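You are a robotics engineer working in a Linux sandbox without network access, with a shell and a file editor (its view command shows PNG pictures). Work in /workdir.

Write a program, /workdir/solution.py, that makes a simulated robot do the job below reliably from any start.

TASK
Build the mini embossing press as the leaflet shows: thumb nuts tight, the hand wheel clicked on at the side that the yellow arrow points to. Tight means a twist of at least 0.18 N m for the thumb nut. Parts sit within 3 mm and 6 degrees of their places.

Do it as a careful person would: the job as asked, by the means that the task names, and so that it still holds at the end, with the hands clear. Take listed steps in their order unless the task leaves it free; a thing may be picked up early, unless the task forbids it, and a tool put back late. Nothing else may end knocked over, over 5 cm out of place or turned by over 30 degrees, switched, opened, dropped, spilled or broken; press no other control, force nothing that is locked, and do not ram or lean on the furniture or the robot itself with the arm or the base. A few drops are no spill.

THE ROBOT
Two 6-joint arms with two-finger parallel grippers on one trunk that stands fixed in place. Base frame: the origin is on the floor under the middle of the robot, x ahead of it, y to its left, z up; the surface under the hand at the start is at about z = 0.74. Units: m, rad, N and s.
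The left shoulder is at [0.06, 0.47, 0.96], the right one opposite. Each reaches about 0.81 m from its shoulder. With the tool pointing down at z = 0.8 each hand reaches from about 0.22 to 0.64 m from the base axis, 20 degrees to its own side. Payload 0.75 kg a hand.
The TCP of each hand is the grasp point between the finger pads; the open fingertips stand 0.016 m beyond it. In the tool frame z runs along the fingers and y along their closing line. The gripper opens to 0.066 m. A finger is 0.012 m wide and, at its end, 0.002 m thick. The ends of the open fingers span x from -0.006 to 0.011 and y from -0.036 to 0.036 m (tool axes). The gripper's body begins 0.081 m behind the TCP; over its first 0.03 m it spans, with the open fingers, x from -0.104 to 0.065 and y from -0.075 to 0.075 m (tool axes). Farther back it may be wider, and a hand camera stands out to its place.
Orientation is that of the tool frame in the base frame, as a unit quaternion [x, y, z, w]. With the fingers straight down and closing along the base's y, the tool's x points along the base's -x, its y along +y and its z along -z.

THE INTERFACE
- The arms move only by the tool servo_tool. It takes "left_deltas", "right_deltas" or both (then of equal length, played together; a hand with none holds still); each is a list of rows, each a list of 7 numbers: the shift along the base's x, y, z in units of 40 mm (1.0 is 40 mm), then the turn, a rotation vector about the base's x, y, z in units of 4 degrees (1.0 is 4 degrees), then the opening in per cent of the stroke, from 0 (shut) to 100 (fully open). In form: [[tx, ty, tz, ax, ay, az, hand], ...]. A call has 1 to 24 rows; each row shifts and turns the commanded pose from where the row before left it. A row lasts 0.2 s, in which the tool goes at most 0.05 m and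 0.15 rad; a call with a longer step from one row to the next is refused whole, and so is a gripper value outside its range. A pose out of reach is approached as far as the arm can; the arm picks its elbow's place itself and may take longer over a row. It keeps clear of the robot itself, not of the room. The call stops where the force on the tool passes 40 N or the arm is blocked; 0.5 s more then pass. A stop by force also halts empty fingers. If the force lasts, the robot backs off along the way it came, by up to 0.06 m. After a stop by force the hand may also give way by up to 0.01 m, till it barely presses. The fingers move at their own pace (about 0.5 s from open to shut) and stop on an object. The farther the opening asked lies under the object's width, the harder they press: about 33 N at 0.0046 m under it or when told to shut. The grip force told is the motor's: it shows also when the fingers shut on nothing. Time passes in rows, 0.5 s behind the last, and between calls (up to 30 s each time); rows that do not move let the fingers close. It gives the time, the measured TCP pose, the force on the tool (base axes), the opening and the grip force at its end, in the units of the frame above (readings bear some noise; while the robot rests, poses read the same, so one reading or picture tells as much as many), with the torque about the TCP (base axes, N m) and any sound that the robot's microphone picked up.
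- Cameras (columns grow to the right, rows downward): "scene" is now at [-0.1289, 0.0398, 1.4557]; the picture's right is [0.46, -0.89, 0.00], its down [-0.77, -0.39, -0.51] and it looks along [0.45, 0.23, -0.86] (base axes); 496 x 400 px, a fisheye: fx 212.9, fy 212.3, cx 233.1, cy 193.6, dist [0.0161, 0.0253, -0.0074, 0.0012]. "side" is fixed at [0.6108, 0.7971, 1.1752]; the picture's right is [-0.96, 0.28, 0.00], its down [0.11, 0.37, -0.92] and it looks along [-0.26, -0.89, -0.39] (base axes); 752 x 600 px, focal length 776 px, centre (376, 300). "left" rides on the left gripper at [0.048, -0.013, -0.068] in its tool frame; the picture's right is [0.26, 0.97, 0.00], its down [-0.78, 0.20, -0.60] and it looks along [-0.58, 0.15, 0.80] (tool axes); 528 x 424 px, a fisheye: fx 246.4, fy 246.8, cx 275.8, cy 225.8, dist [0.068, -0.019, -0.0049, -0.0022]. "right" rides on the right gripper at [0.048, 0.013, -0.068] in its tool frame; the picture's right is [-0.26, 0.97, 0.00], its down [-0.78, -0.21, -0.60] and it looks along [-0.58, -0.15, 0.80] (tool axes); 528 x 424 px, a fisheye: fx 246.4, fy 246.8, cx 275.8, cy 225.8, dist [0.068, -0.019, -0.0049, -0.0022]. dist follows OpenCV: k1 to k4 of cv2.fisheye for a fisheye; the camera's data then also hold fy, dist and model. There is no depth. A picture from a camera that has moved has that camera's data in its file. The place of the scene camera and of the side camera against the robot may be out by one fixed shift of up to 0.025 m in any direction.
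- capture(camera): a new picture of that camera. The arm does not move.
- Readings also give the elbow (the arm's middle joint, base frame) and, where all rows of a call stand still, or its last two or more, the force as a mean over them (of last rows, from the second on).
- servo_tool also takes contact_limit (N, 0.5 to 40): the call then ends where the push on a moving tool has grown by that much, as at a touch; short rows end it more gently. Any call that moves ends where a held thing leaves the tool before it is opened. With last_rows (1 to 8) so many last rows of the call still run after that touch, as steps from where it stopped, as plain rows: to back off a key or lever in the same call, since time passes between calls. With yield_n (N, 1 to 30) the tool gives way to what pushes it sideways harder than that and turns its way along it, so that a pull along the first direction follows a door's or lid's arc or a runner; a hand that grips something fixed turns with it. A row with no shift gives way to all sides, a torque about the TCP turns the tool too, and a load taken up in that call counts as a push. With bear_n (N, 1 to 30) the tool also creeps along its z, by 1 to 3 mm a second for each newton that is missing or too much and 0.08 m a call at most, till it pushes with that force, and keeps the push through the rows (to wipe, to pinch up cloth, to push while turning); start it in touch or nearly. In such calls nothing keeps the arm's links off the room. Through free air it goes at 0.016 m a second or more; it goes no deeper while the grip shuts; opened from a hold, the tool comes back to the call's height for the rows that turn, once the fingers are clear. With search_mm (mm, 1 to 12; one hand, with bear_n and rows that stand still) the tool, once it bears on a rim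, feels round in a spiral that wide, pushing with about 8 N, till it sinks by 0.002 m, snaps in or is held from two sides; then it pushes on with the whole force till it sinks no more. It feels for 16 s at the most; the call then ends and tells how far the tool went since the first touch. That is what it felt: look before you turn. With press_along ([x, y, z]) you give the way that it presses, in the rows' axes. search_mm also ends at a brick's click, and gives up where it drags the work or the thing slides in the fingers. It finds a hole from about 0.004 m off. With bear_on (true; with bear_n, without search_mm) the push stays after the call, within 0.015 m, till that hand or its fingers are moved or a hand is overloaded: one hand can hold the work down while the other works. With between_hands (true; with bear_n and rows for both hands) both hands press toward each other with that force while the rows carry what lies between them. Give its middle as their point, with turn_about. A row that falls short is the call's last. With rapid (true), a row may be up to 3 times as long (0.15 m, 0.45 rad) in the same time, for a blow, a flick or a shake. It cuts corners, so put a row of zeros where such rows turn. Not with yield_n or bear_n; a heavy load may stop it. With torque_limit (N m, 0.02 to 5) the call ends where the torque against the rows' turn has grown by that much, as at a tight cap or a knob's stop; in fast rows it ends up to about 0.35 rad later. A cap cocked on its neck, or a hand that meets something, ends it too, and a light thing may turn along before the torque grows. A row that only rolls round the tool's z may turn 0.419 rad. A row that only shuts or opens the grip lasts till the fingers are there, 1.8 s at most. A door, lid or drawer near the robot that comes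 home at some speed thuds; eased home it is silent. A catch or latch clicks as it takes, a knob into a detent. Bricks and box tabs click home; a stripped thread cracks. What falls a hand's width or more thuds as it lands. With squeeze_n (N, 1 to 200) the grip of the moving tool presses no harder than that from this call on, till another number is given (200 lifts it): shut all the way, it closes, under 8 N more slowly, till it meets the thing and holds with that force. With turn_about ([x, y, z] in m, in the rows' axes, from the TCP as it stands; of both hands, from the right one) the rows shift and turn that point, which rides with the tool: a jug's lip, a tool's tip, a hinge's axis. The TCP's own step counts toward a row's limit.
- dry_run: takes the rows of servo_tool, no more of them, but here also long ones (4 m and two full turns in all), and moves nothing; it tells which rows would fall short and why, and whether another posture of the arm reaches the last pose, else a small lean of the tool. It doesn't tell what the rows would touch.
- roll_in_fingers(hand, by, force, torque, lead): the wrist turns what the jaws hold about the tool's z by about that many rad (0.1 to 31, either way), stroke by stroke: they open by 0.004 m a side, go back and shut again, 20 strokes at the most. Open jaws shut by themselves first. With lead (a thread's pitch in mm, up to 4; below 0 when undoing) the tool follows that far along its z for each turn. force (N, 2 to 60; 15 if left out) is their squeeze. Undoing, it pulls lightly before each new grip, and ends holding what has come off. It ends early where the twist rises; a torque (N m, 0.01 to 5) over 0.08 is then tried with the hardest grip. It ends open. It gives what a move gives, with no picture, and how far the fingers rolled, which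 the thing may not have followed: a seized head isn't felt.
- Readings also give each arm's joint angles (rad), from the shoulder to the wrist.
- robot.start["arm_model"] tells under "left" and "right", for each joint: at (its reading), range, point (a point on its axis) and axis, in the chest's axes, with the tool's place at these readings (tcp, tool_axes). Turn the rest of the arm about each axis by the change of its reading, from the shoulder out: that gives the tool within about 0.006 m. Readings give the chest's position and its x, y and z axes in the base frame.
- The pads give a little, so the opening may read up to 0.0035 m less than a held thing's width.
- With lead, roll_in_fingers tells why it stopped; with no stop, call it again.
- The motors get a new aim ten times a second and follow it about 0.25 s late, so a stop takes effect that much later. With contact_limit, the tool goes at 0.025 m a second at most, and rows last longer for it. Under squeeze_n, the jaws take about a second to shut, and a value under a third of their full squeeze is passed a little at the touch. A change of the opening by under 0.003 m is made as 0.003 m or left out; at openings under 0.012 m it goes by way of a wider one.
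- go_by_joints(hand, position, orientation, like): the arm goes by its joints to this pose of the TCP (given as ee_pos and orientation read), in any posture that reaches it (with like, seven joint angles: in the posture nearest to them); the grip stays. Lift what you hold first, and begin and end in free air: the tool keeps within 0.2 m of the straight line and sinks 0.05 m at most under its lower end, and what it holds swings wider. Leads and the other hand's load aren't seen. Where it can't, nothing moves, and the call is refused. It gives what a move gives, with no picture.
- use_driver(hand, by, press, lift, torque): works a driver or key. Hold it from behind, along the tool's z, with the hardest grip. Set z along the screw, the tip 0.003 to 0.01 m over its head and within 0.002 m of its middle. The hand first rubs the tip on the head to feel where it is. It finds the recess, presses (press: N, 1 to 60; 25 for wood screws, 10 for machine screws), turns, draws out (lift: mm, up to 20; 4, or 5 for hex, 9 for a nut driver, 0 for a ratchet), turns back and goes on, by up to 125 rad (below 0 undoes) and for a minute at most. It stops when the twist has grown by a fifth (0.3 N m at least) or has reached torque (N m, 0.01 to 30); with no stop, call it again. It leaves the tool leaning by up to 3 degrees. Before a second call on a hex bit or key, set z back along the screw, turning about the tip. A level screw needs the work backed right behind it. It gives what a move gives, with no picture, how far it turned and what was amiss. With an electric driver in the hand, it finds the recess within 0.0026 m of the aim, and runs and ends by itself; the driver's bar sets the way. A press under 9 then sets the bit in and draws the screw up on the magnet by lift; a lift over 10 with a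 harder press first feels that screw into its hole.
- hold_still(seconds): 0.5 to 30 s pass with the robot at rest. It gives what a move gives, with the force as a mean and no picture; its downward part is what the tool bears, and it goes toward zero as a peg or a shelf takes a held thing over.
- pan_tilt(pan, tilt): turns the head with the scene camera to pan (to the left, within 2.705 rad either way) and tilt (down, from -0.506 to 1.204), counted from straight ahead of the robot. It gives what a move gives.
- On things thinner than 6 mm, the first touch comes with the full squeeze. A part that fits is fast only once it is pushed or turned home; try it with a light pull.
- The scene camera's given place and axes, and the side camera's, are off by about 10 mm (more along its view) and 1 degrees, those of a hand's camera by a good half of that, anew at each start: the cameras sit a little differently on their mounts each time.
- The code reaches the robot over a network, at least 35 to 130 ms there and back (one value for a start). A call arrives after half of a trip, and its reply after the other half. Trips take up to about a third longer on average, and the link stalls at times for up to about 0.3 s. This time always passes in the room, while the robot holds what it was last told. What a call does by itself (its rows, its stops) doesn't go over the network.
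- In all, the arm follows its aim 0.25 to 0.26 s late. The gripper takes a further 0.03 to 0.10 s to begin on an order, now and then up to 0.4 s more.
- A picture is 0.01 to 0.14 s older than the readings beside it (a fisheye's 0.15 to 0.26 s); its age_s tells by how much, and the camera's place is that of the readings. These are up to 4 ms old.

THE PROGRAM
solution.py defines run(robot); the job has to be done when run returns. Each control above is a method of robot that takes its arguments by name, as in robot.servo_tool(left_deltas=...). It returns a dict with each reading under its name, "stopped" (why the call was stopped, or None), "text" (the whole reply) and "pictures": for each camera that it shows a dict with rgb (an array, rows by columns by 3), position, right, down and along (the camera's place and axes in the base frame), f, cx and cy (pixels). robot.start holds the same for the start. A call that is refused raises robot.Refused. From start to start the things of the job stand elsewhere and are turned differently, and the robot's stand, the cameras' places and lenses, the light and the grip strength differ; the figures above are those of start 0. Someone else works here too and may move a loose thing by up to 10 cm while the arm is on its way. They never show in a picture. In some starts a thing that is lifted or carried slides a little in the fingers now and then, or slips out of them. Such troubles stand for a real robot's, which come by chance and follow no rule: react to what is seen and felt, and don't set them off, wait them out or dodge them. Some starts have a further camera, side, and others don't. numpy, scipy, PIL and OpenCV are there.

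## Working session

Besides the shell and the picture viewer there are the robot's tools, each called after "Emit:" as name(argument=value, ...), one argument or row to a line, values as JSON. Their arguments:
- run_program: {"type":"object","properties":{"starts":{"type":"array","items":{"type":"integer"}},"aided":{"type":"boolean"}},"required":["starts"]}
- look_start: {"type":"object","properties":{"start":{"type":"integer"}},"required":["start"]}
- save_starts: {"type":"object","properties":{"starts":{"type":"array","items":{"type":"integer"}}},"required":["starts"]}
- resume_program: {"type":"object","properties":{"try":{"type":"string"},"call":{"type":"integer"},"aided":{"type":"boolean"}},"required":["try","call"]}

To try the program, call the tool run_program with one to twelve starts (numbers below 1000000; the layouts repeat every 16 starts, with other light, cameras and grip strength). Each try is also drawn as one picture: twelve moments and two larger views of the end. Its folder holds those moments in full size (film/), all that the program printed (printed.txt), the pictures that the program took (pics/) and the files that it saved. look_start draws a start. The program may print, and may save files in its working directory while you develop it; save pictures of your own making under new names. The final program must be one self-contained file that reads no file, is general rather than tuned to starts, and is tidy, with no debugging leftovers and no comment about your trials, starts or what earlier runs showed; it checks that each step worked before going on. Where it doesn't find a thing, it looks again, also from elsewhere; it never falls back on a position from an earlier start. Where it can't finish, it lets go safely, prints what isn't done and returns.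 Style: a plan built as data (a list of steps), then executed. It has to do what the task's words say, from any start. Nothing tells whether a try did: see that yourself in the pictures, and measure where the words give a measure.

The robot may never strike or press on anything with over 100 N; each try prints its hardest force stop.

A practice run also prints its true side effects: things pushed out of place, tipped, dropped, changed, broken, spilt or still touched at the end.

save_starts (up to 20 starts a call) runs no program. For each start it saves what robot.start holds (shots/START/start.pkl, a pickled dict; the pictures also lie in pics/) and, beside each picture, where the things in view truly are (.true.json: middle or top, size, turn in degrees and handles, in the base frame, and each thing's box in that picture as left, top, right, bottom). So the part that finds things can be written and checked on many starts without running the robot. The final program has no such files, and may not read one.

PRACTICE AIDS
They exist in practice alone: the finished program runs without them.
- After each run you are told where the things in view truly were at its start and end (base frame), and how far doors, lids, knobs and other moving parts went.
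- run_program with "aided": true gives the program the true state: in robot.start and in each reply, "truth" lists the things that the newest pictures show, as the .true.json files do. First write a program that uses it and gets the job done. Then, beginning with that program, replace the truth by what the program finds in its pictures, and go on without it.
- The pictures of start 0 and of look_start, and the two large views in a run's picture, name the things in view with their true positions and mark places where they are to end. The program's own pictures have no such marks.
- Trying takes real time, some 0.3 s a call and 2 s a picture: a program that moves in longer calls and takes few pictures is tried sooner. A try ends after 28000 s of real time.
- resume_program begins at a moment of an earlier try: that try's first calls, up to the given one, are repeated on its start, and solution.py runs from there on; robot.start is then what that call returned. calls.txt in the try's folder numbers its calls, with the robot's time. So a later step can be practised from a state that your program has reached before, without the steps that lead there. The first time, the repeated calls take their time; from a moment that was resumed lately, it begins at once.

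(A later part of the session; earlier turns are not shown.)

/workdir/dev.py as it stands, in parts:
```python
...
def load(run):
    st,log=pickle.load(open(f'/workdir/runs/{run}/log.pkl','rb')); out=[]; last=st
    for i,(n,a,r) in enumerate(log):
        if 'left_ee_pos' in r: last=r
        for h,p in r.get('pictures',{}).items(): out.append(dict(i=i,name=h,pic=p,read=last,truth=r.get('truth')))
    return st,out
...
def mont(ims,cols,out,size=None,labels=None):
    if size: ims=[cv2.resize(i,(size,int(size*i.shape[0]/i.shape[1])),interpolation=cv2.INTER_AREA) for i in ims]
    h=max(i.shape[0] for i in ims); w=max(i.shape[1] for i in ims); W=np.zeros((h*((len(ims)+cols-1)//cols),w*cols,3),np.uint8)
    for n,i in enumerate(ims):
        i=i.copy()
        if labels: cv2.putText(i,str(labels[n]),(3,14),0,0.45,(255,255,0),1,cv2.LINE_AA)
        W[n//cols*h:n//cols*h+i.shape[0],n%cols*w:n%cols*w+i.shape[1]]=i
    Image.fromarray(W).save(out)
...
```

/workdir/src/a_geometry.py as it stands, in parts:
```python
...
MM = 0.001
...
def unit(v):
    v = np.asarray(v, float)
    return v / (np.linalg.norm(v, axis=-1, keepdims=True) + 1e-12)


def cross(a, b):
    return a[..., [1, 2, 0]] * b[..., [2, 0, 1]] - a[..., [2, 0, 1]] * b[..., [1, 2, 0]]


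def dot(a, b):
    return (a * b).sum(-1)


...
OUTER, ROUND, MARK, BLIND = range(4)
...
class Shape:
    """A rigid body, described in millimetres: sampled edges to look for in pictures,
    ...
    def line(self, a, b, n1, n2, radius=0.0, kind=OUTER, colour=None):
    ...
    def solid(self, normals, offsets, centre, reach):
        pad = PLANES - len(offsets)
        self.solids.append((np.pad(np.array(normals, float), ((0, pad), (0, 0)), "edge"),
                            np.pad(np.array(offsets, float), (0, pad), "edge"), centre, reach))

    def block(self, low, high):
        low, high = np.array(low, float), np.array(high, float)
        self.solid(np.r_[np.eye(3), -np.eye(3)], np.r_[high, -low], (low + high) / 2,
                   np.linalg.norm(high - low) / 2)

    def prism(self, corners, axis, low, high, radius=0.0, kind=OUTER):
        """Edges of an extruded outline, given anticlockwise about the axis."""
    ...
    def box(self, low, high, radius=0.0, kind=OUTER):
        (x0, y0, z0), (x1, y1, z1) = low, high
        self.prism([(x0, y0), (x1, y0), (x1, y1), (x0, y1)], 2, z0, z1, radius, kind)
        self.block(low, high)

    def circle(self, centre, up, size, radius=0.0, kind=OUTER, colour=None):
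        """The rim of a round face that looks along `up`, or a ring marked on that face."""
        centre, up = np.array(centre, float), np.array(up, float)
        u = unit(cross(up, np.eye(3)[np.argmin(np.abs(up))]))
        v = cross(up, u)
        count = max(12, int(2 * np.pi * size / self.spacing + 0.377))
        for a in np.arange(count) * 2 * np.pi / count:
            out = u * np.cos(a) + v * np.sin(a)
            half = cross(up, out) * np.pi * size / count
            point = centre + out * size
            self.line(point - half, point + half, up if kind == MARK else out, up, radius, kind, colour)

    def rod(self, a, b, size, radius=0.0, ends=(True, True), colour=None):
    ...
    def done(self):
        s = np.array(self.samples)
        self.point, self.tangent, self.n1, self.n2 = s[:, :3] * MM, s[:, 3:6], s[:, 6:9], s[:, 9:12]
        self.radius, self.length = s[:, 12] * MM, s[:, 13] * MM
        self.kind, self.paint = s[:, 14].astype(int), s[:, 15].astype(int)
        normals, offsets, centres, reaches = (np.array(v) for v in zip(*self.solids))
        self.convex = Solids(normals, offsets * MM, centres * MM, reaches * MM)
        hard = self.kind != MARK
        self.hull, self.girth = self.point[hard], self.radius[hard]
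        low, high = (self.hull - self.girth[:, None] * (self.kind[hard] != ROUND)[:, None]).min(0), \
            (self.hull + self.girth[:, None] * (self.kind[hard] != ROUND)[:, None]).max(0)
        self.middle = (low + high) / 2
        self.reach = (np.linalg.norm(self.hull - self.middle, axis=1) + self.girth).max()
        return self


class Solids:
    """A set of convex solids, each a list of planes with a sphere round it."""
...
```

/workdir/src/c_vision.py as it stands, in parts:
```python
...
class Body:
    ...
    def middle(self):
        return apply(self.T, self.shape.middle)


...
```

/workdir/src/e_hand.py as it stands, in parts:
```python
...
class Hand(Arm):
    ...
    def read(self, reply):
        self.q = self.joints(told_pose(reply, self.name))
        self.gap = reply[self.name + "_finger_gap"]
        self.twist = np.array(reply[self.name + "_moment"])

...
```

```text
truly, at the start (base frame, m): side frame middle [0.535, 0.055, 0.788], turned -90.0 degrees; bearing block middle [0.426, 0.192, 0.761], turned -166.0 degrees; feed bed middle [0.527, 0.243, 0.766], turned 22.0 degrees; side frame middle [0.535, 0.113, 0.788], turned -90.0 degrees; bearing block middle [0.342, -0.049, 0.761], turned -74.0 degrees; feed bed middle [0.464, -0.435, 0.757], turned -80.0 degrees; rubber roller middle [0.349, 0.125, 0.765], turned 4.0 degrees; steel roller middle [0.349, -0.266, 0.765], turned 4.0 degrees; top bridge middle [0.573, -0.22, 0.774], turned 124.0 degrees; thumb nut middle [0.292, 0.042, 0.756], turned 172.0 degrees; thumb nut middle [0.297, -0.115, 0.756], turned 87.0 degrees; thumb nut middle [0.458, -0.213, 0.756], turned 107.0 degrees; thumb nut middle [0.435, -0.255, 0.756], turned -90.0 degrees; hand wheel middle [0.425, -0.339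, 0.775], turned 14.0 degrees; grey project board middle [0.45, -0.07, 0.753], turned -90.0 degrees; press base middle [0.485, -0.07, 0.805], turned -90.0 degrees
truly, at the end (base frame, m): side frame middle [0.535, 0.055, 0.788], turned -90.0 degrees; bearing block middle [0.426, 0.192, 0.761], turned -166.0 degrees; feed bed middle [0.527, 0.243, 0.766], turned 22.0 degrees; side frame middle [0.535, 0.113, 0.788], turned -90.0 degrees; bearing block middle [0.342, -0.049, 0.761], turned -74.0 degrees; feed bed middle [0.464, -0.435, 0.757], turned -80.0 degrees; rubber roller middle [0.349, 0.125, 0.765], turned 4.0 degrees; steel roller middle [0.349, -0.266, 0.765], turned 4.0 degrees; top bridge middle [0.573, -0.22, 0.774], turned 124.0 degrees; thumb nut middle [0.292, 0.042, 0.756], turned 172.0 degrees; thumb nut middle [0.297, -0.115, 0.756], turned 87.0 degrees; thumb nut middle [0.458, -0.213, 0.756], turned 107.0 degrees; thumb nut middle [0.435, -0.255, 0.756], turned -90.0 degrees; hand wheel middle [0.425, -0.339, 0.775], turned 14.0 degrees; press base middle [0.485, -0.07, 0.805], turned -90.0 degrees; grey project board middle [0.45, -0.07, 0.753], turned -90.0 degrees
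[ 0.4  1.9 -0.5 -0.  -2.  -0. ] [ 2.2  0.1 -0.5 -4.   2.  -2. ]
[ 0.5 -2.9  3.7 -3.2 -6.5  7.2] [ -1.2   0.7   4.5  11.9 -11.5   4.5]
[ -0.4   1.2  -4.3   3.6   9.2 -13.9] [ -0.6  -2.4  -5.4 -10.6  15.4   3.3]
[-0.1  0.3  1.4 -5.  -4.3 -0.2] [ 0.5  1.9  4.9 12.9 -9.  -4.6]
[-0.1 -0.6  0.1  1.1 -2.5  8.4] [ 0.6 -0.1 -0.6 -5.6 -0.4 -2.6]
[-0.5 -0.8 -0.3  4.2  6.7  5.9] [-3.  -1.  -2.1 -4.7  3.7 -0. ]
[-1.6 -0.1 -2.3 -4.2  1.6 -3.8] [-0.1  0.6 -0.9  5.5  3.1  3.8]
[ 0.8 -0.   3.1 -2.4 -4.1 -2.2] [ 0.4  1.2  3.2  0.7 -3.7 -2. ]
0 0 [ 0.5 -2.8 -2.9 -3.3  2.3 -0.6] [ 0.7  1.1 -3.   5.   2.1  2.8]
0 1 [ 1.3  1.4  0.1 -3.5  0.5  1.6] [ 1.2  0.3 -0.1  5.  -5.8  2. ]
0 2 [ 0.3  1.6 -0.2 -4.8  3.9 -5. ] [ 0.1 -1.3  0.   3.3 -3.7  0. ]
0 3 [-1.   0.3 -0.5  2.9 -3.9 -1.3] [-0.2 -1.8 -0.   3.7 -3.3 -3.9]
1 0 [ -0.3  -1.1   0.2  -7.2 -10.   -1.9] [  0.9  -0.1  -0.4   3.  -12.2   3.2]
1 1 [ -0.3  -0.4  -0.9  -7.2 -10.   -1.9] [-0.7 -0.8 -0.7 -0.9 -3.9  1.5]
1 2 [ -0.2   0.   -0.9  -7.2 -10.   -1.9] [-0.8  0.4 -0.4  2.2 -6.9 -8.5]
1 3 [ 0.1  0.4 -0.6 -7.7 -9.6  2.1] [-0.9  1.4 -0.1 11.  -1.9  3.1]
2 0 [-0.8  1.  -1.7 -7.7 -9.6  2.1] [  3.2   1.7  -0.6   7.7 -13.6  -2.4]
2 1 [-0.3  0.5  1.2  2.6  2.7  2.1] [ -0.8  -1.7  -1.1 -10.5   0.7  -3.2]
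2 2 [-0.3  0.3 -0.1  2.6  4.7  1.9] [ 1.4  0.2  1.9 -4.6 -7.6 -1.3]
2 3 [-0.   0.   0.2  2.6  2.7  2.1] [  0.8   1.    0.1  -0.7 -11.6  -1.2]
3 0 [-1.1 -1.9 -1.   2.6  4.7  1.9] [-3.3  0.8 -2.4 -0.9  4.5  0.3]
3 1 [ 0.  -1.1 -1.1  2.8  2.5  0.1] [ 0.7 -0.3 -1.8  9.5 -1.5 -1.1]
3 2 [ 0.3 -0.6 -1.2  2.8  2.5  0.1] [ 0.8 -0.7 -1.3  7.2 -5.6  0.3]
3 3 [ 0.2 -0.2 -1.5  4.8  4.5  0.1] [ -0.3  -0.3  -0.5   1.3 -11.6  -1. ]

start 14: the program ran to its end; ended at 49 s after 41 calls; force stops 0; side effects: none; picture: runs/009_start14/film.png
truly, at the start (base frame, m): side frame middle [0.535, 0.205, 0.788], turned -90.0 degrees; bearing block middle [0.579, 0.299, 0.761], turned 92.0 degrees; feed bed middle [0.595, 0.396, 0.766], turned 34.0 degrees; side frame middle [0.535, 0.263, 0.788], turned -90.0 degrees; bearing block middle [0.603, 0.009, 0.761], turned 37.0 degrees; feed bed middle [0.444, -0.265, 0.764], turned -40.0 degrees; rubber roller middle [0.349, 0.275, 0.765], turned 4.0 degrees; steel roller middle [0.349, -0.116, 0.765], turned 4.0 degrees; top bridge middle [0.56, -0.09, 0.774], turned 152.0 degrees; thumb nut middle [0.33, 0.085, 0.756], turned -4.0 degrees; thumb nut middle [0.34, 0.045, 0.756], turned -90.0 degrees; thumb nut middle [0.435, -0.045, 0.756], turned -90.0 degrees; thumb nut middle [0.458, -0.13, 0.756], turned 77.0 degrees; hand wheel middle [0.425, -0.189, 0.775], turned 15.0 degrees; grey project board middle [0.45, 0.08, 0.753], turned -90.0 degrees; press base middle [0.485, 0.08, 0.805], turned -90.0 degrees
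truly, at the end (base frame, m): side frame middle [0.535, 0.205, 0.788], turned -90.0 degrees; bearing block middle [0.579, 0.299, 0.761], turned 92.0 degrees; feed bed middle [0.595, 0.396, 0.766], turned 34.0 degrees; side frame middle [0.535, 0.263, 0.788], turned -90.0 degrees; bearing block middle [0.603, 0.009, 0.761], turned 37.0 degrees; feed bed middle [0.444, -0.265, 0.764], turned -40.0 degrees; rubber roller middle [0.349, 0.275, 0.765], turned 4.0 degrees; steel roller middle [0.349, -0.116, 0.765], turned 4.0 degrees; top bridge middle [0.56, -0.09, 0.774], turned 152.0 degrees; thumb nut middle [0.33, 0.085, 0.756], turned -4.0 degrees; thumb nut middle [0.34, 0.045, 0.756], turned -90.0 degrees; thumb nut middle [0.435, -0.045, 0.756], turned -90.0 degrees; thumb nut middle [0.458, -0.13, 0.756], turned 77.0 degrees; hand wheel middle [0.425, -0.189, 0.775], turned 15.0 degrees; press base middle [0.485, 0.08, 0.805], turned -90.0 degrees; grey project board middle [0.45, 0.08, 0.753], turned -90.0 degrees
[-0.1  0.7 -0.8  6.   6.  -2. ] [ 0.6  0.1  0.3 -2.  -4.   0. ]
[  1.1  -2.2   4.5 -14.6 -10.7   4.4] [ 1.   0.4  3.8 10.4 -6.   0. ]
[-0.8  1.9 -3.4  6.7  9.4 -5.6] [ 0.6  0.  -4.6 -4.7  7.4  3.7]
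[-0.4 -1.6  2.3 -8.  -5.3  6.6] [ 0.3  0.2  1.5  2.2 -4.1 -0.4]
[-0.5 -0.4 -1.  -3.  -1.2  5.8] [-1.  -0.6  0.4 -3.4  1.3 -2.1]
[-0.  -0.4 -3.1  7.6 -0.1 -9.3] [-0.5 -0.1 -0.9  0.1  5.9 -5.3]
[ 0.6 -1.7  5.9 -4.5 -6.9  1.8] [ 0.4  0.2  0.4 -1.4 -1.5  9.5]
[-0.3  2.5 -1.7  4.5  6.9  1.3] [ 0.5  0.2  1.8  5.  -3.6 -7.8]
0 0 [-0.1 -1.7 -2.4  1.2 -8.1 -5.1] [-1.3  2.6 -2.2  2.4  1.5  8.5]
0 1 [ 0.1  2.5 -2.7 -0.4 11.5  9. ] [ 1.2 -1.9  0.8  5.5  0.5 -1.3]
0 2 [  0.9  -0.6   2.2  -9.6 -13.7   0.2] [ 0.8 -1.5  0.8  3.5  0.5 -1.6]
0 3 [-0.7  0.7  1.4  0.5 -9.5  1. ] [  0.2   0.7   0.8   1.6 -11.4  -2.9]
1 0 [-0.5  0.5  0.5  0.5 -9.5  1. ] [-0.   1.3 -0.9  2.4 -6.4  7.8]
1 1 [  1.3  -0.1   0.5  -3.6 -17.6   1.3] [-0.   0.9 -0.6  5.7 -3.3 -3.7]
1 2 [  0.2  -0.4   0.3  -1.4 -15.8  -0.7] [ 0.2 -0.6 -1.8  5.5  0.5 -1.3]
1 3 [-1.8 -0.4 -0.2 -9.4  0.4 -1.1] [-0.4 -2.1 -1.2 -2.4  0.5 -2.3]
2 0 [-0.8  2.  -1.3  0.1 -9.1  4.9] [  2.5   1.8  -1.3   3.7 -11.6  -2.7]
2 1 [-0.  -1.2 -1.1 -5.2  0.2 -2.6] [-0.7 -0.7 -0.8 -4.4  0.5 -2.5]
2 2 [ 0.8  0.4 -1.2  2.3 -1.4  2.4] [-0.9  0.2 -0.6 -3.3 -0.3  5.7]
2 3 [ 0.6 -0.2  0.7  4.7  2.6  0.3] [-0.8  0.2 -0.4 -1.1 -0.1  3.9]
3 0 [-0.6 -2.1 -0.4  6.6  2.6  0.5] [-0.7 -1.  -1.2 -2.4  0.5 -2.3]
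3 1 [-1.7 -1.1 -0.9  8.4 10.7  2. ] [-0.   0.9 -0.6  7.3 -3.6  0.5]
3 2 [ 0.  -0.5  0.5  5.4 11.9 -6.6] [ 0.3  1.2 -0.4  9.4 -5.9  0.5]
3 3 [ 0.8  0.3  0.4  2.5 12.7  1.1] [-0.6 -0.3 -0.7  3.8  0.7 -3.5]

start 15: the program ran to its end; ended at 48 s after 41 calls; force stops 0; side effects: none; picture: runs/009_start15/film.png
truly, at the start (base frame, m): side frame middle [0.535, 0.005, 0.788], turned -90.0 degrees; bearing block middle [0.416, 0.175, 0.761], turned 20.0 degrees; feed bed middle [0.514, 0.125, 0.766], turned 28.0 degrees; side frame middle [0.535, 0.063, 0.788], turned -90.0 degrees; bearing block middle [0.41, -0.239, 0.761], turned 174.0 degrees; feed bed middle [0.483, -0.478, 0.763], turned -133.0 degrees; rubber roller middle [0.349, 0.075, 0.765], turned 4.0 degrees; steel roller middle [0.349, -0.316, 0.765], turned 4.0 degrees; top bridge middle [0.608, -0.281, 0.767], turned -116.0 degrees; thumb nut middle [0.319, -0.101, 0.756], turned -123.0 degrees; thumb nut middle [0.276, -0.153, 0.752], turned -89.0 degrees; thumb nut middle [0.451, -0.264, 0.756], turned 88.0 degrees; thumb nut middle [0.455, -0.329, 0.756], turned -49.0 degrees; hand wheel middle [0.425, -0.389, 0.775], turned 14.0 degrees; press base middle [0.485, -0.12, 0.805], turned -90.0 degrees; grey project board middle [0.45, -0.12, 0.753], turned -90.0 degrees
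truly, at the end (base frame, m): side frame middle [0.535, 0.005, 0.788], turned -90.0 degrees; bearing block middle [0.416, 0.175, 0.761], turned 20.0 degrees; feed bed middle [0.514, 0.125, 0.766], turned 28.0 degrees; side frame middle [0.535, 0.063, 0.788], turned -90.0 degrees; bearing block middle [0.41, -0.239, 0.761], turned 174.0 degrees; feed bed middle [0.483, -0.478, 0.763], turned -133.0 degrees; rubber roller middle [0.349, 0.075, 0.765], turned 4.0 degrees; steel roller middle [0.349, -0.316, 0.765], turned 4.0 degrees; top bridge middle [0.608, -0.281, 0.767], turned -116.0 degrees; thumb nut middle [0.319, -0.101, 0.756], turned -123.0 degrees; thumb nut middle [0.276, -0.153, 0.752], turned -89.0 degrees; thumb nut middle [0.451, -0.264, 0.756], turned 88.0 degrees; thumb nut middle [0.455, -0.329, 0.756], turned -49.0 degrees; hand wheel middle [0.425, -0.389, 0.775], turned 14.0 degrees; press base middle [0.485, -0.12, 0.805], turned -90.0 degrees; grey project board middle [0.45, -0.12, 0.753], turned -90.0 degrees
[ 1.8  0.4 -0.   2.  -2.   0. ] [-0.8 -1.  -1.8 -4.   6.   2. ]
[-1.3 -0.4  3.7 -5.2 -3.   1.7] [  1.8   1.7   5.    7.1 -15.7  -4.4]
[ 0.9  1.  -3.4  2.4  5.5 -1.9] [-0.8 -0.1 -2.6  1.8  5.5  0.3]
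[  0.1  -0.9   2.5  -4.4 -10.2  -0.9] [ 0.9 -0.4  0.8 -2.5 -5.3  1.4]
[-0.1  0.5 -1.   5.1  3.5  2.1] [-0.8  0.3 -0.7  2.8  4.2  1. ]
[-1.9 -0.2 -1.5 -1.4  5.5  0.6] [-0.9 -0.4 -2.  -5.9  3.   5.6]
[ 0.3  0.2  0.6  8.4 -3.2 -3.8] [ 0.5  0.4 -0.3 -2.7 -2.9  1. ]
[-0.1  0.2  2.3 -7.2  1.7  1.3] [-0.7  0.2  4.3  6.8 -2.4  0.4]
0 0 [ 1.5 -0.6 -1.4  1.6 -8.4 -7.1] [ 0.2 -0.7 -2.4 -2.8  0.1  1.7]
0 1 [ 0.1  0.5 -0.5 -2.3 -2.9  8.1] [ 0.1 -0.8 -2.2 -2.4  0.5 -2.2]
0 2 [-0.3  0.7 -0.6  0.6 -3.6  0.4] [-0.5 -0.5 -0.2 -0.2 -1.3 -4.2]
0 3 [  0.3   0.1   0.3  -0.9 -10.   -3.2] [-0.5 -0.5 -0.1 -0.4 -3.4 -2.4]
1 0 [ 0.2 -0.3 -0.7 -3.3 -5.6  0.2] [ 0.9  0.5 -0.5  3.1 -7.8  1.6]
1 1 [ 0.1 -0.2 -0.8 -5.5 -5.4  1.9] [  1.2   1.2   0.8   9.2 -10.    2.1]
1 2 [ 0.4 -0.4 -0.7 -5.5 -7.4  2.1] [-0.7 -0.4  0.1  4.  -1.1 -5.7]
1 3 [-0.  -0.2 -1.2 -5.5 -5.4  1.9] [ 0.2 -0.8  0.2 -0.9 -7.8  1.2]
2 0 [-1.1  0.4 -2.4 -5.5 -5.4  1.9] [ 2.   0.7 -0.8 -0.9 -7.8  1.2]
2 1 [-0.7  1.2 -2.6 -1.1 -9.8 -1.2] [ 1.3  1.   0.5  4.2 -6.8 -8.3]
2 2 [-0.2 -0.5 -0.1 -3.3 -5.6  0.2] [ 0.6  0.9 -0.3 -0.4 -5.4 -2.6]
2 3 [-0.1 -0.5 -0.3  2.8  4.5 -0.1] [-1.2  1.  -0.8  2.4 -0.4  8.3]
3 0 [-1.2 -2.4 -1.4  2.8  4.5 -0.1] [-1.6 -0.3 -1.8  7.7  0.7 -3.1]
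3 1 [ 0.4 -0.6 -1.3  4.8  4.5  0.1] [-0.3 -0.4 -1.7  9.9 -3.1 -5.2]
3 2 [ 0.4 -0.6 -1.6  4.8  4.5  0.1] [-0.3 -0.5 -1.7  9.9 -3.1 -5.2]
3 3 [-0.3  1.  -2.3 10.7 12.4  0. ] [ -0.1  -1.5  -1.9   2.6 -10.1   5.4]
```

```bash
cd /workdir; cat > t10.py <<'E'
exec(open('dev.py').read())
st,P=load('009_start5')
mont([p['pic']['rgb'][::-1,::-1] for p in P],4,'v/a.png',size=400,labels=[f"{i} {p['name']}" for i,p in enumerate(P)])
ims=[];lab=[]
for s in (0,2,3,4,5,6,7,8,11,13,14,15):
    st,P=load(f'009_start{s}')
    for i in (14,15): ims.append(P[i]['pic']['rgb'][::-1,::-1]); lab.append(s)
mont(ims,6,'v/b.png',size=270,labels=lab)
E
python3 t10.py
```

```text
(no output)
```

View /workdir/v/a.png

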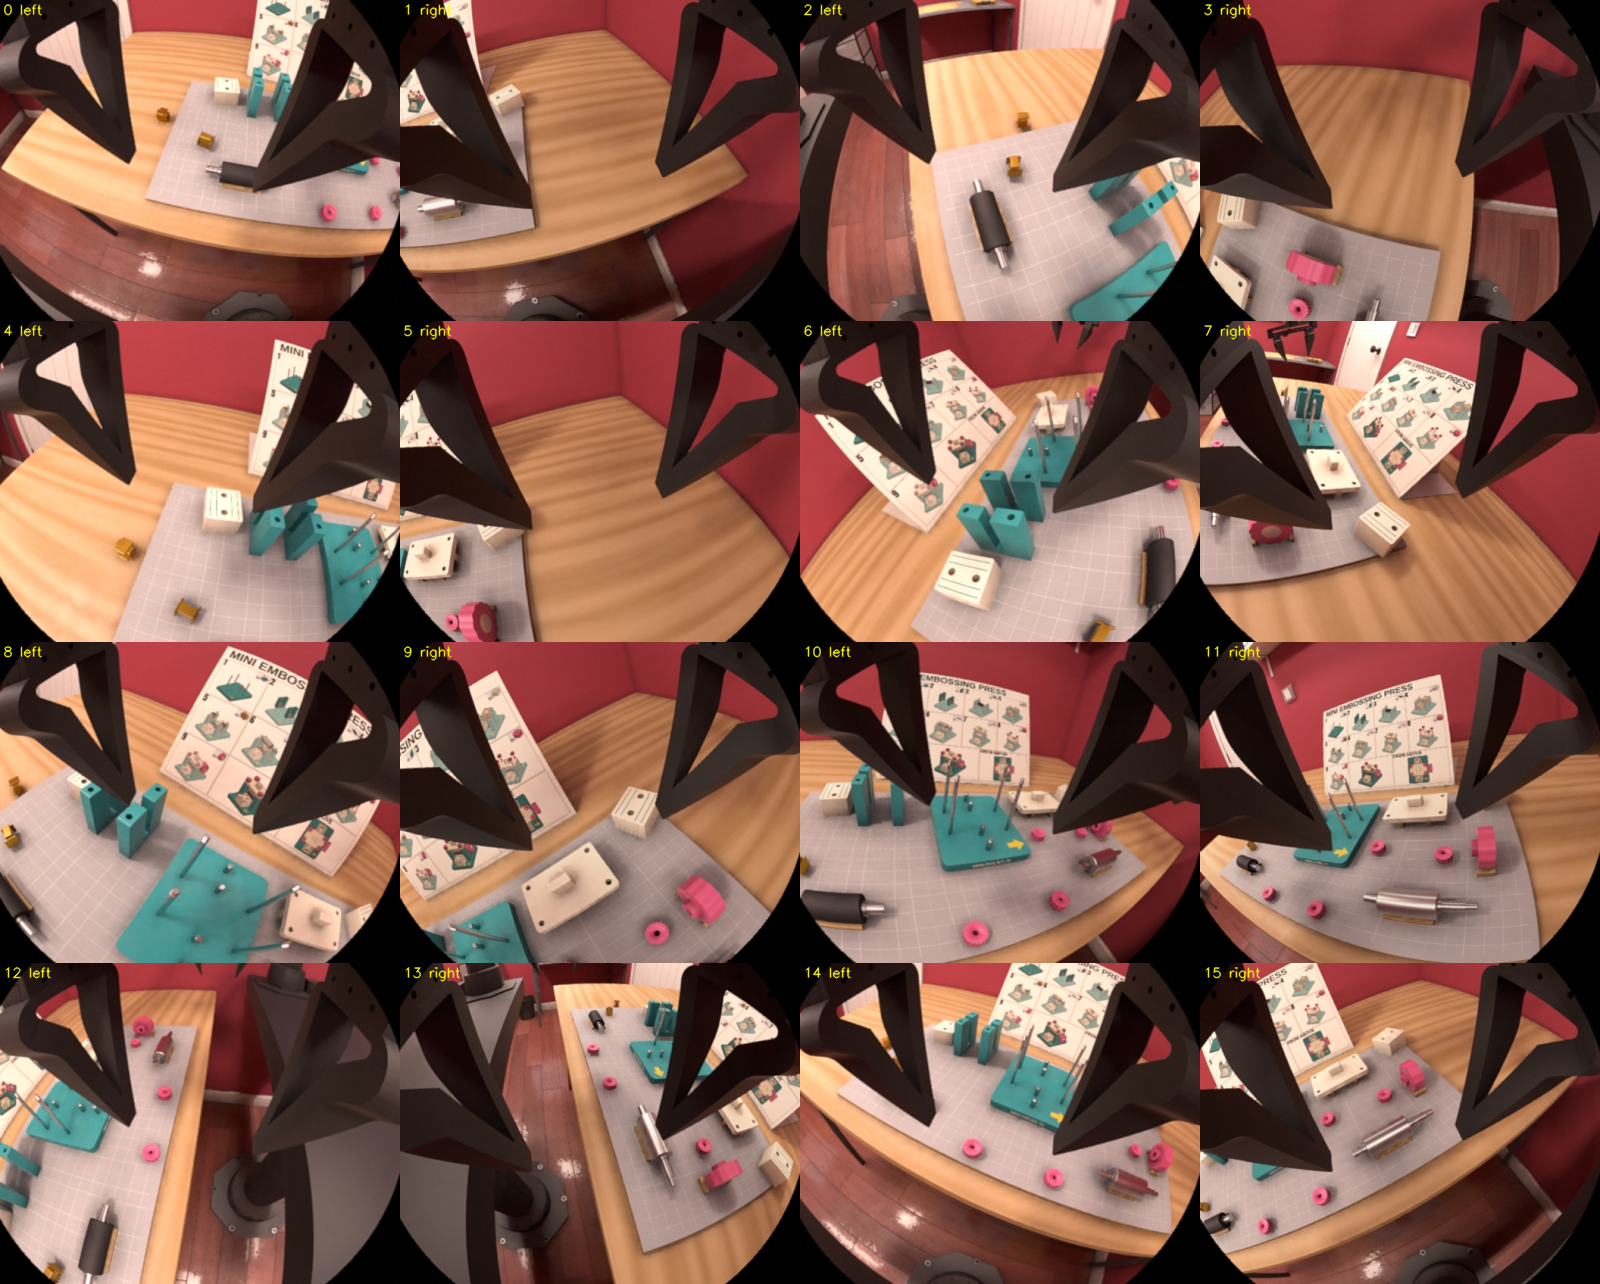

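View /workdir/v/b.png

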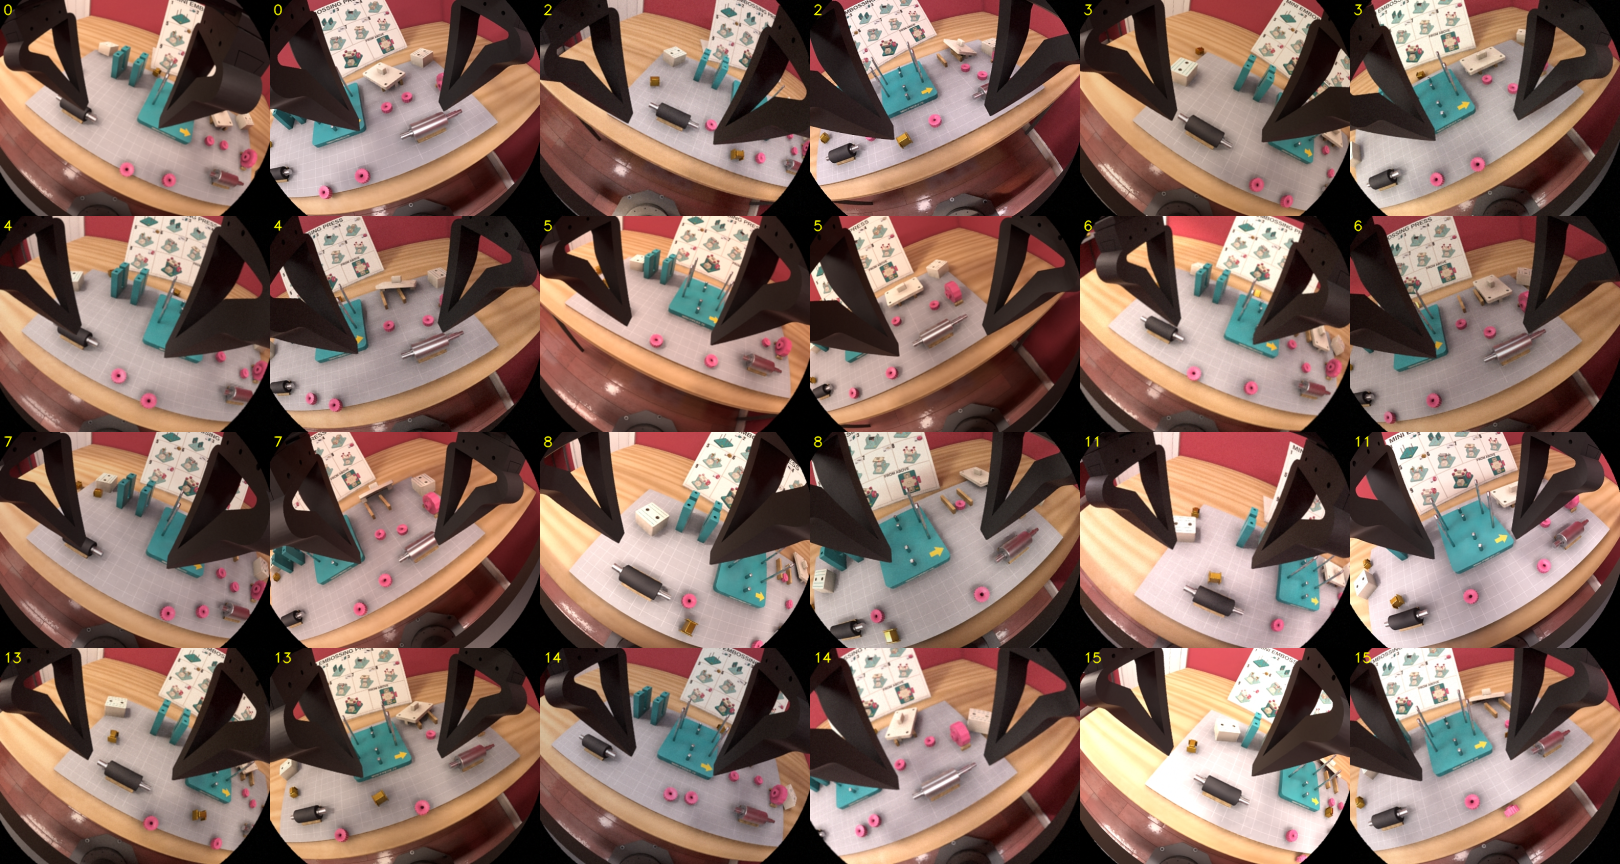

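```bash
cd /workdir; cp src/b_shapes.py old_b_shapes.py; cat > src/b_shapes.py <<'E'
# ---------------------------------------------------------------- the parts, in millimetres

COLOURS = ("teal", "cream", "brass", "pink", "black", "steel", "yellow", "wood", "board", "table", "wall")
SIDES = (-1, 1)
STUDS = [(i * 27, j * 48) for j in SIDES for i in SIDES]
STUD_TOP = 95.3


def rounded(x, y, r):
    """Outline of a rectangle with round corners."""
    return [(sx * (x - r) + r * np.cos(a), sy * (y - r) + r * np.sin(a))
            for k, (sx, sy) in enumerate(((1, 1), (-1, 1), (-1, -1), (1, -1)))
            for a in (k + np.linspace(0, 1, 5)) * np.pi / 2]


def board_shape():
    """Origin on top, in the middle. The cradles are fixed to it."""
    s = Shape("board", 8)
    s.box((-160, -330, -9), (160, 330, 0))
    return s.done()


def base_shape():
    """Origin on top of the plate. The arrow points along -y."""
    s = Shape("teal", 4)
    s.prism(rounded(86, 68, 10), 2, -15.5, 0, 1.5)
    s.block((-85, -67, -15.5), (85, 67, 0))
    for x, y in STUDS:
        s.rod((x, y, 0), (x, y, STUD_TOP - 1), 3, 0, (True, False), "steel")
        s.circle((x, y, STUD_TOP), Z, 3, 1.2, colour="steel")
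    for x in (-65, -33, 33, 65):
        s.rod((x, 0, 0), (x, 0, 16), 4, 1.2, colour="steel")
    arrow = [(5.1, -33.8), (5.1, -47.8), (12.6, -47.8), (0, -63.1), (-12.6, -47.8), (-5.1, -47.8), (-5.1, -33.8)]
    for a, b in zip(arrow, arrow[1:] + arrow[:1]):
        s.line((a[0] - 63, a[1], 0), (b[0] - 63, b[1], 0), Z, Z, 0, MARK, "yellow")
    return s.done()


def frame_shape():
    s = Shape("teal", 3)
    x, y, z, slot, floor = 36.9, 9.1, 78, 6.44, 14
    s.prism([(0, -x), (z, -x), (z, -slot), (floor, -slot), (floor, slot), (z, slot), (z, x), (0, x)], 1, -y, y, 1)
    s.block((-x, -y, 0), (-slot, y, z))
    s.block((slot, -y, 0), (x, y, z))
    s.block((-slot, -y, 0), (slot, y, floor))
    for side in SIDES:
        s.circle((side * 27, 0, z), Z, 3.65, kind=MARK)
        s.circle((side * 27, 0, 0), -Z, 3.65, kind=MARK)
    return s.done()


def block_shape():
    s = Shape("brass", 1.8)
    s.box((-5.85, -9.55, -12.25), (5.85, 9.55, 12.25), 0.6)
    s.box((-10.3, 9.55, -8.2), (10.3, 11.96, 8.2), 0.6)
    s.box((-10.3, -11.96, -8.2), (10.3, -9.55, 8.2), 0.6)
    return s.done()


def bed_shape():
    s = Shape("cream", 3)
    s.box((-29, -26, 0), (29, 26, 35.7), 2)
    for side in SIDES:
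        s.circle((side * 16, 0, 35.7), Z, 4.5, kind=MARK)
        s.circle((side * 16, 0, 0), -Z, 4.5, kind=MARK)
    return s.done()


def roller_shape(colour, shafts, spigot=None):
    s = Shape(colour)
    s.rod(-Y * 33.7, Y * 33.7, 16, 0.7)
    for side, end in zip((-Y, Y), shafts):
        s.rod(side * 33.7, side * 38, 8.5, 0.3, (False, True), "steel")
        s.rod(side * 38, side * end, 5.92, 0.4, (False, True), "steel")
    if spigot:
        s.rod(-Y * shafts[0], -Y * spigot, 4.35, 0.5, (False, True))
    return s.done()


def bridge_shape():
    s = Shape("cream", 3)
    s.prism(rounded(37.2, 58.3, 5.4), 2, 0, 10, 1.2)
    s.block((-37.2, -58.3, 0), (37.2, 58.3, 10))
    s.box((-6.6, -14.9, 7), (6.6, 14.9, 24.7), 2)
    for side in SIDES:
        s.box((-5.65, side * 48 - 7.7, -19), (5.65, side * 48 + 7.7, 2), 0.7)
    for x, y in STUDS:
        s.circle((x, y, 10), Z, 3.6, kind=MARK)
        s.circle((x, y, 0), -Z, 3.6, kind=MARK)
    return s.done()


def nut_shape():
    s = Shape("pink", 2)
    s.rod(-Z * 7.3, Z * 7.3, 12.7, 0.5)
    for side in (Z, -Z):
        s.circle(side * 7.3, side, 2.95, kind=MARK)
    return s.done()


def wheel_shape():
    """Origin at the mouth of the bore, which opens towards +y."""
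    s = Shape("pink")
    s.rod(-Y * 28, -Y * 8.1, 26.7, 0.5)
    s.rod(-Y * 8.1, 0 * Y, 11, 0.5, (False, True))
    s.circle(0 * Y, Y, 4.76, kind=MARK)
    return s.done()


def finger_shape():
    """The finger on the tool's +y side, with the gripper shut."""
    s = Shape("black", 4)
    cuts = ((16, -1, 9.5, 0, 2), (0, -6.5, 12, 1.7, 9), (-20, -14, 16, 3.7, 17), (-38, -21, 22, 5.1, 25.5),
            (-52, -26, 30, 6.1, 27), (-74, -22, 22, 7.5, 27))
    for end, root in zip(cuts, cuts[1:]):
        s.taper(root, end)
    return s.done()


def palm_shape():
    """The left gripper behind its fingers; the right one is its mirror image."""
    s = Shape("black", 12)
    for low, high in (((-19, -76, -98), (19, 76, -74)), ((-38, -22, -132), (14, 22, -86)),
                      ((-114, -23, -135), (-38, 23, -95)), ((19, -29, -92), (62, -3, -72)),
                      ((-42, -42, -230), (42, 42, -132))):
        s.box(low, high)
    return s.done()


SHAPES = dict(board=board_shape(), base=base_shape(), frame=frame_shape(), block=block_shape(), bed=bed_shape(),
              rubber=roller_shape("black", (56, 56)), steel=roller_shape("steel", (63.6, 56), 76.2),
              bridge=bridge_shape(), nut=nut_shape(), wheel=wheel_shape(), finger=finger_shape(),
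              palm=palm_shape())
E
python3 - <<'E'
import re
p='/workdir/src/a_geometry.py'; s=open(p).read()
s=s.replace('''    def circle(self, centre''','''    def taper(self, low, high):
        """The solid between two level rectangles, each given as (z, x0, x1, y0, y1)."""
        a, b = (np.array([(x0, y0, z), (x1, y0, z), (x1, y1, z), (x0, y1, z)], float)
                for z, x0, x1, y0, y1 in (low, high))
        faces = unit(cross(np.roll(a, -1, 0) - a, b - a))
        for k in range(4):
            self.line(a[k], b[k], faces[k - 1], faces[k], kind=BLIND)
            self.line(b[k - 1], b[k], faces[k - 1], Z, kind=BLIND)
        centre = (a.mean(0) + b.mean(0)) / 2
        self.solid([*faces, Z, -Z], [*dot(faces, a), high[0], -low[0]], centre,
                   np.linalg.norm(np.r_[a, b] - centre, axis=1).max())

    def circle(self, centre''')
old=s[s.index("        hard = self.kind != MARK"):s.index("        return self\n\n\nclass Solids")]
s=s.replace(old,'''        hard = (self.kind != MARK) & (self.radius < 6 * MM)
        self.hull, self.girth = self.point[hard], self.radius[hard]
        self.middle = (self.hull.min(0) + self.hull.max(0)) / 2
        self.reach = (np.linalg.norm(self.hull - self.middle, axis=1) + self.girth).max()
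''')
open(p,'w').write(s)
E
cat > t11.py <<'E'
exec(open('dev.py').read())
for k,s in SHAPES.items(): print(k,len(s.point),len(s.hull),len(s.solids),s.middle*1000,round(s.reach*1000))
st,P=load('009_start5'); print(P[10]['truth'][0]); print([ (t['name'],t.get('size')) for t in st['truth']]); print({k:v for k,v in P[0]['pic'].items() if k!='rgb'})
E
python3 t11.py
```

```text
board 492 492 1 [ 0.   0.  -4.5] 367
base 714 692 9 [ 0.    0.   40.05] 119
frame 364 316 3 [ 0.  0. 39.] 54
block 276 276 3 [0. 0. 0.] 17
bed 224 176 1 [ 0.    0.   17.85] 41
rubber 236 180 5 [0. 0. 0.] 60
steel 264 208 6 [  0.   -10.05   0.  ] 70
bridge 516 420 4 [0.  0.  2.2] 67
nut 118 80 1 [0. 0. 0.] 14
wheel 194 162 2 [  0. -14.   0.] 30
finger 207 207 5 [  2.    13.5  -28.08] 52
palm 288 288 5 [ -26.    0. -151.] 120
{'name': 'side frame', 'centre': [0.585, 0.205, 0.788], 'size': [0.018, 0.074, 0.078], 'yaw': -90.0, 'tilt': 0, 'foot_top_z': [0.749, 0.827]}
[('side frame', [0.018, 0.074, 0.078]), ('bearing block', [0.024, 0.021, 0.025]), ('feed bed', [0.052, 0.058, 0.035]), ('side frame', [0.018, 0.074, 0.078]), ('bearing block', [0.024, 0.021, 0.025]), ('feed bed', [0.052, 0.058, 0.035]), ('rubber roller', [0.032, 0.032, 0.112]), ('steel roller', [0.032, 0.032, 0.133]), ('top bridge', [0.116, 0.074, 0.044]), ('thumb nut', [0.026, 0.026, 0.015]), ('thumb nut', [0.026, 0.026, 0.015]), ('thumb nut', [0.026, 0.026, 0.015]), ('thumb nut', [0.026, 0.026, 0.015]), ('hand wheel', [0.052, 0.052, 0.028]), ('grey project board', [0.66, 0.32, 0.026]), ('press base', [0.136, 0.172, 0.111])]
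{'position': array([0.25, 0.32, 1.  ]), 'right': array([-0.26,  0.97, -0.01]), 'down': array([0.77, 0.21, 0.6 ]), 'along': array([ 0.58,  0.15, -0.8 ]), 'f': 246.4, 'cx': 275.8, 'cy': 225.8, 'fy': 246.8, 'dist': array([ 0.07, -0.02, -0.  , -0.  ]), 'model': 'fisheye', 'age_s': 0.209}
```

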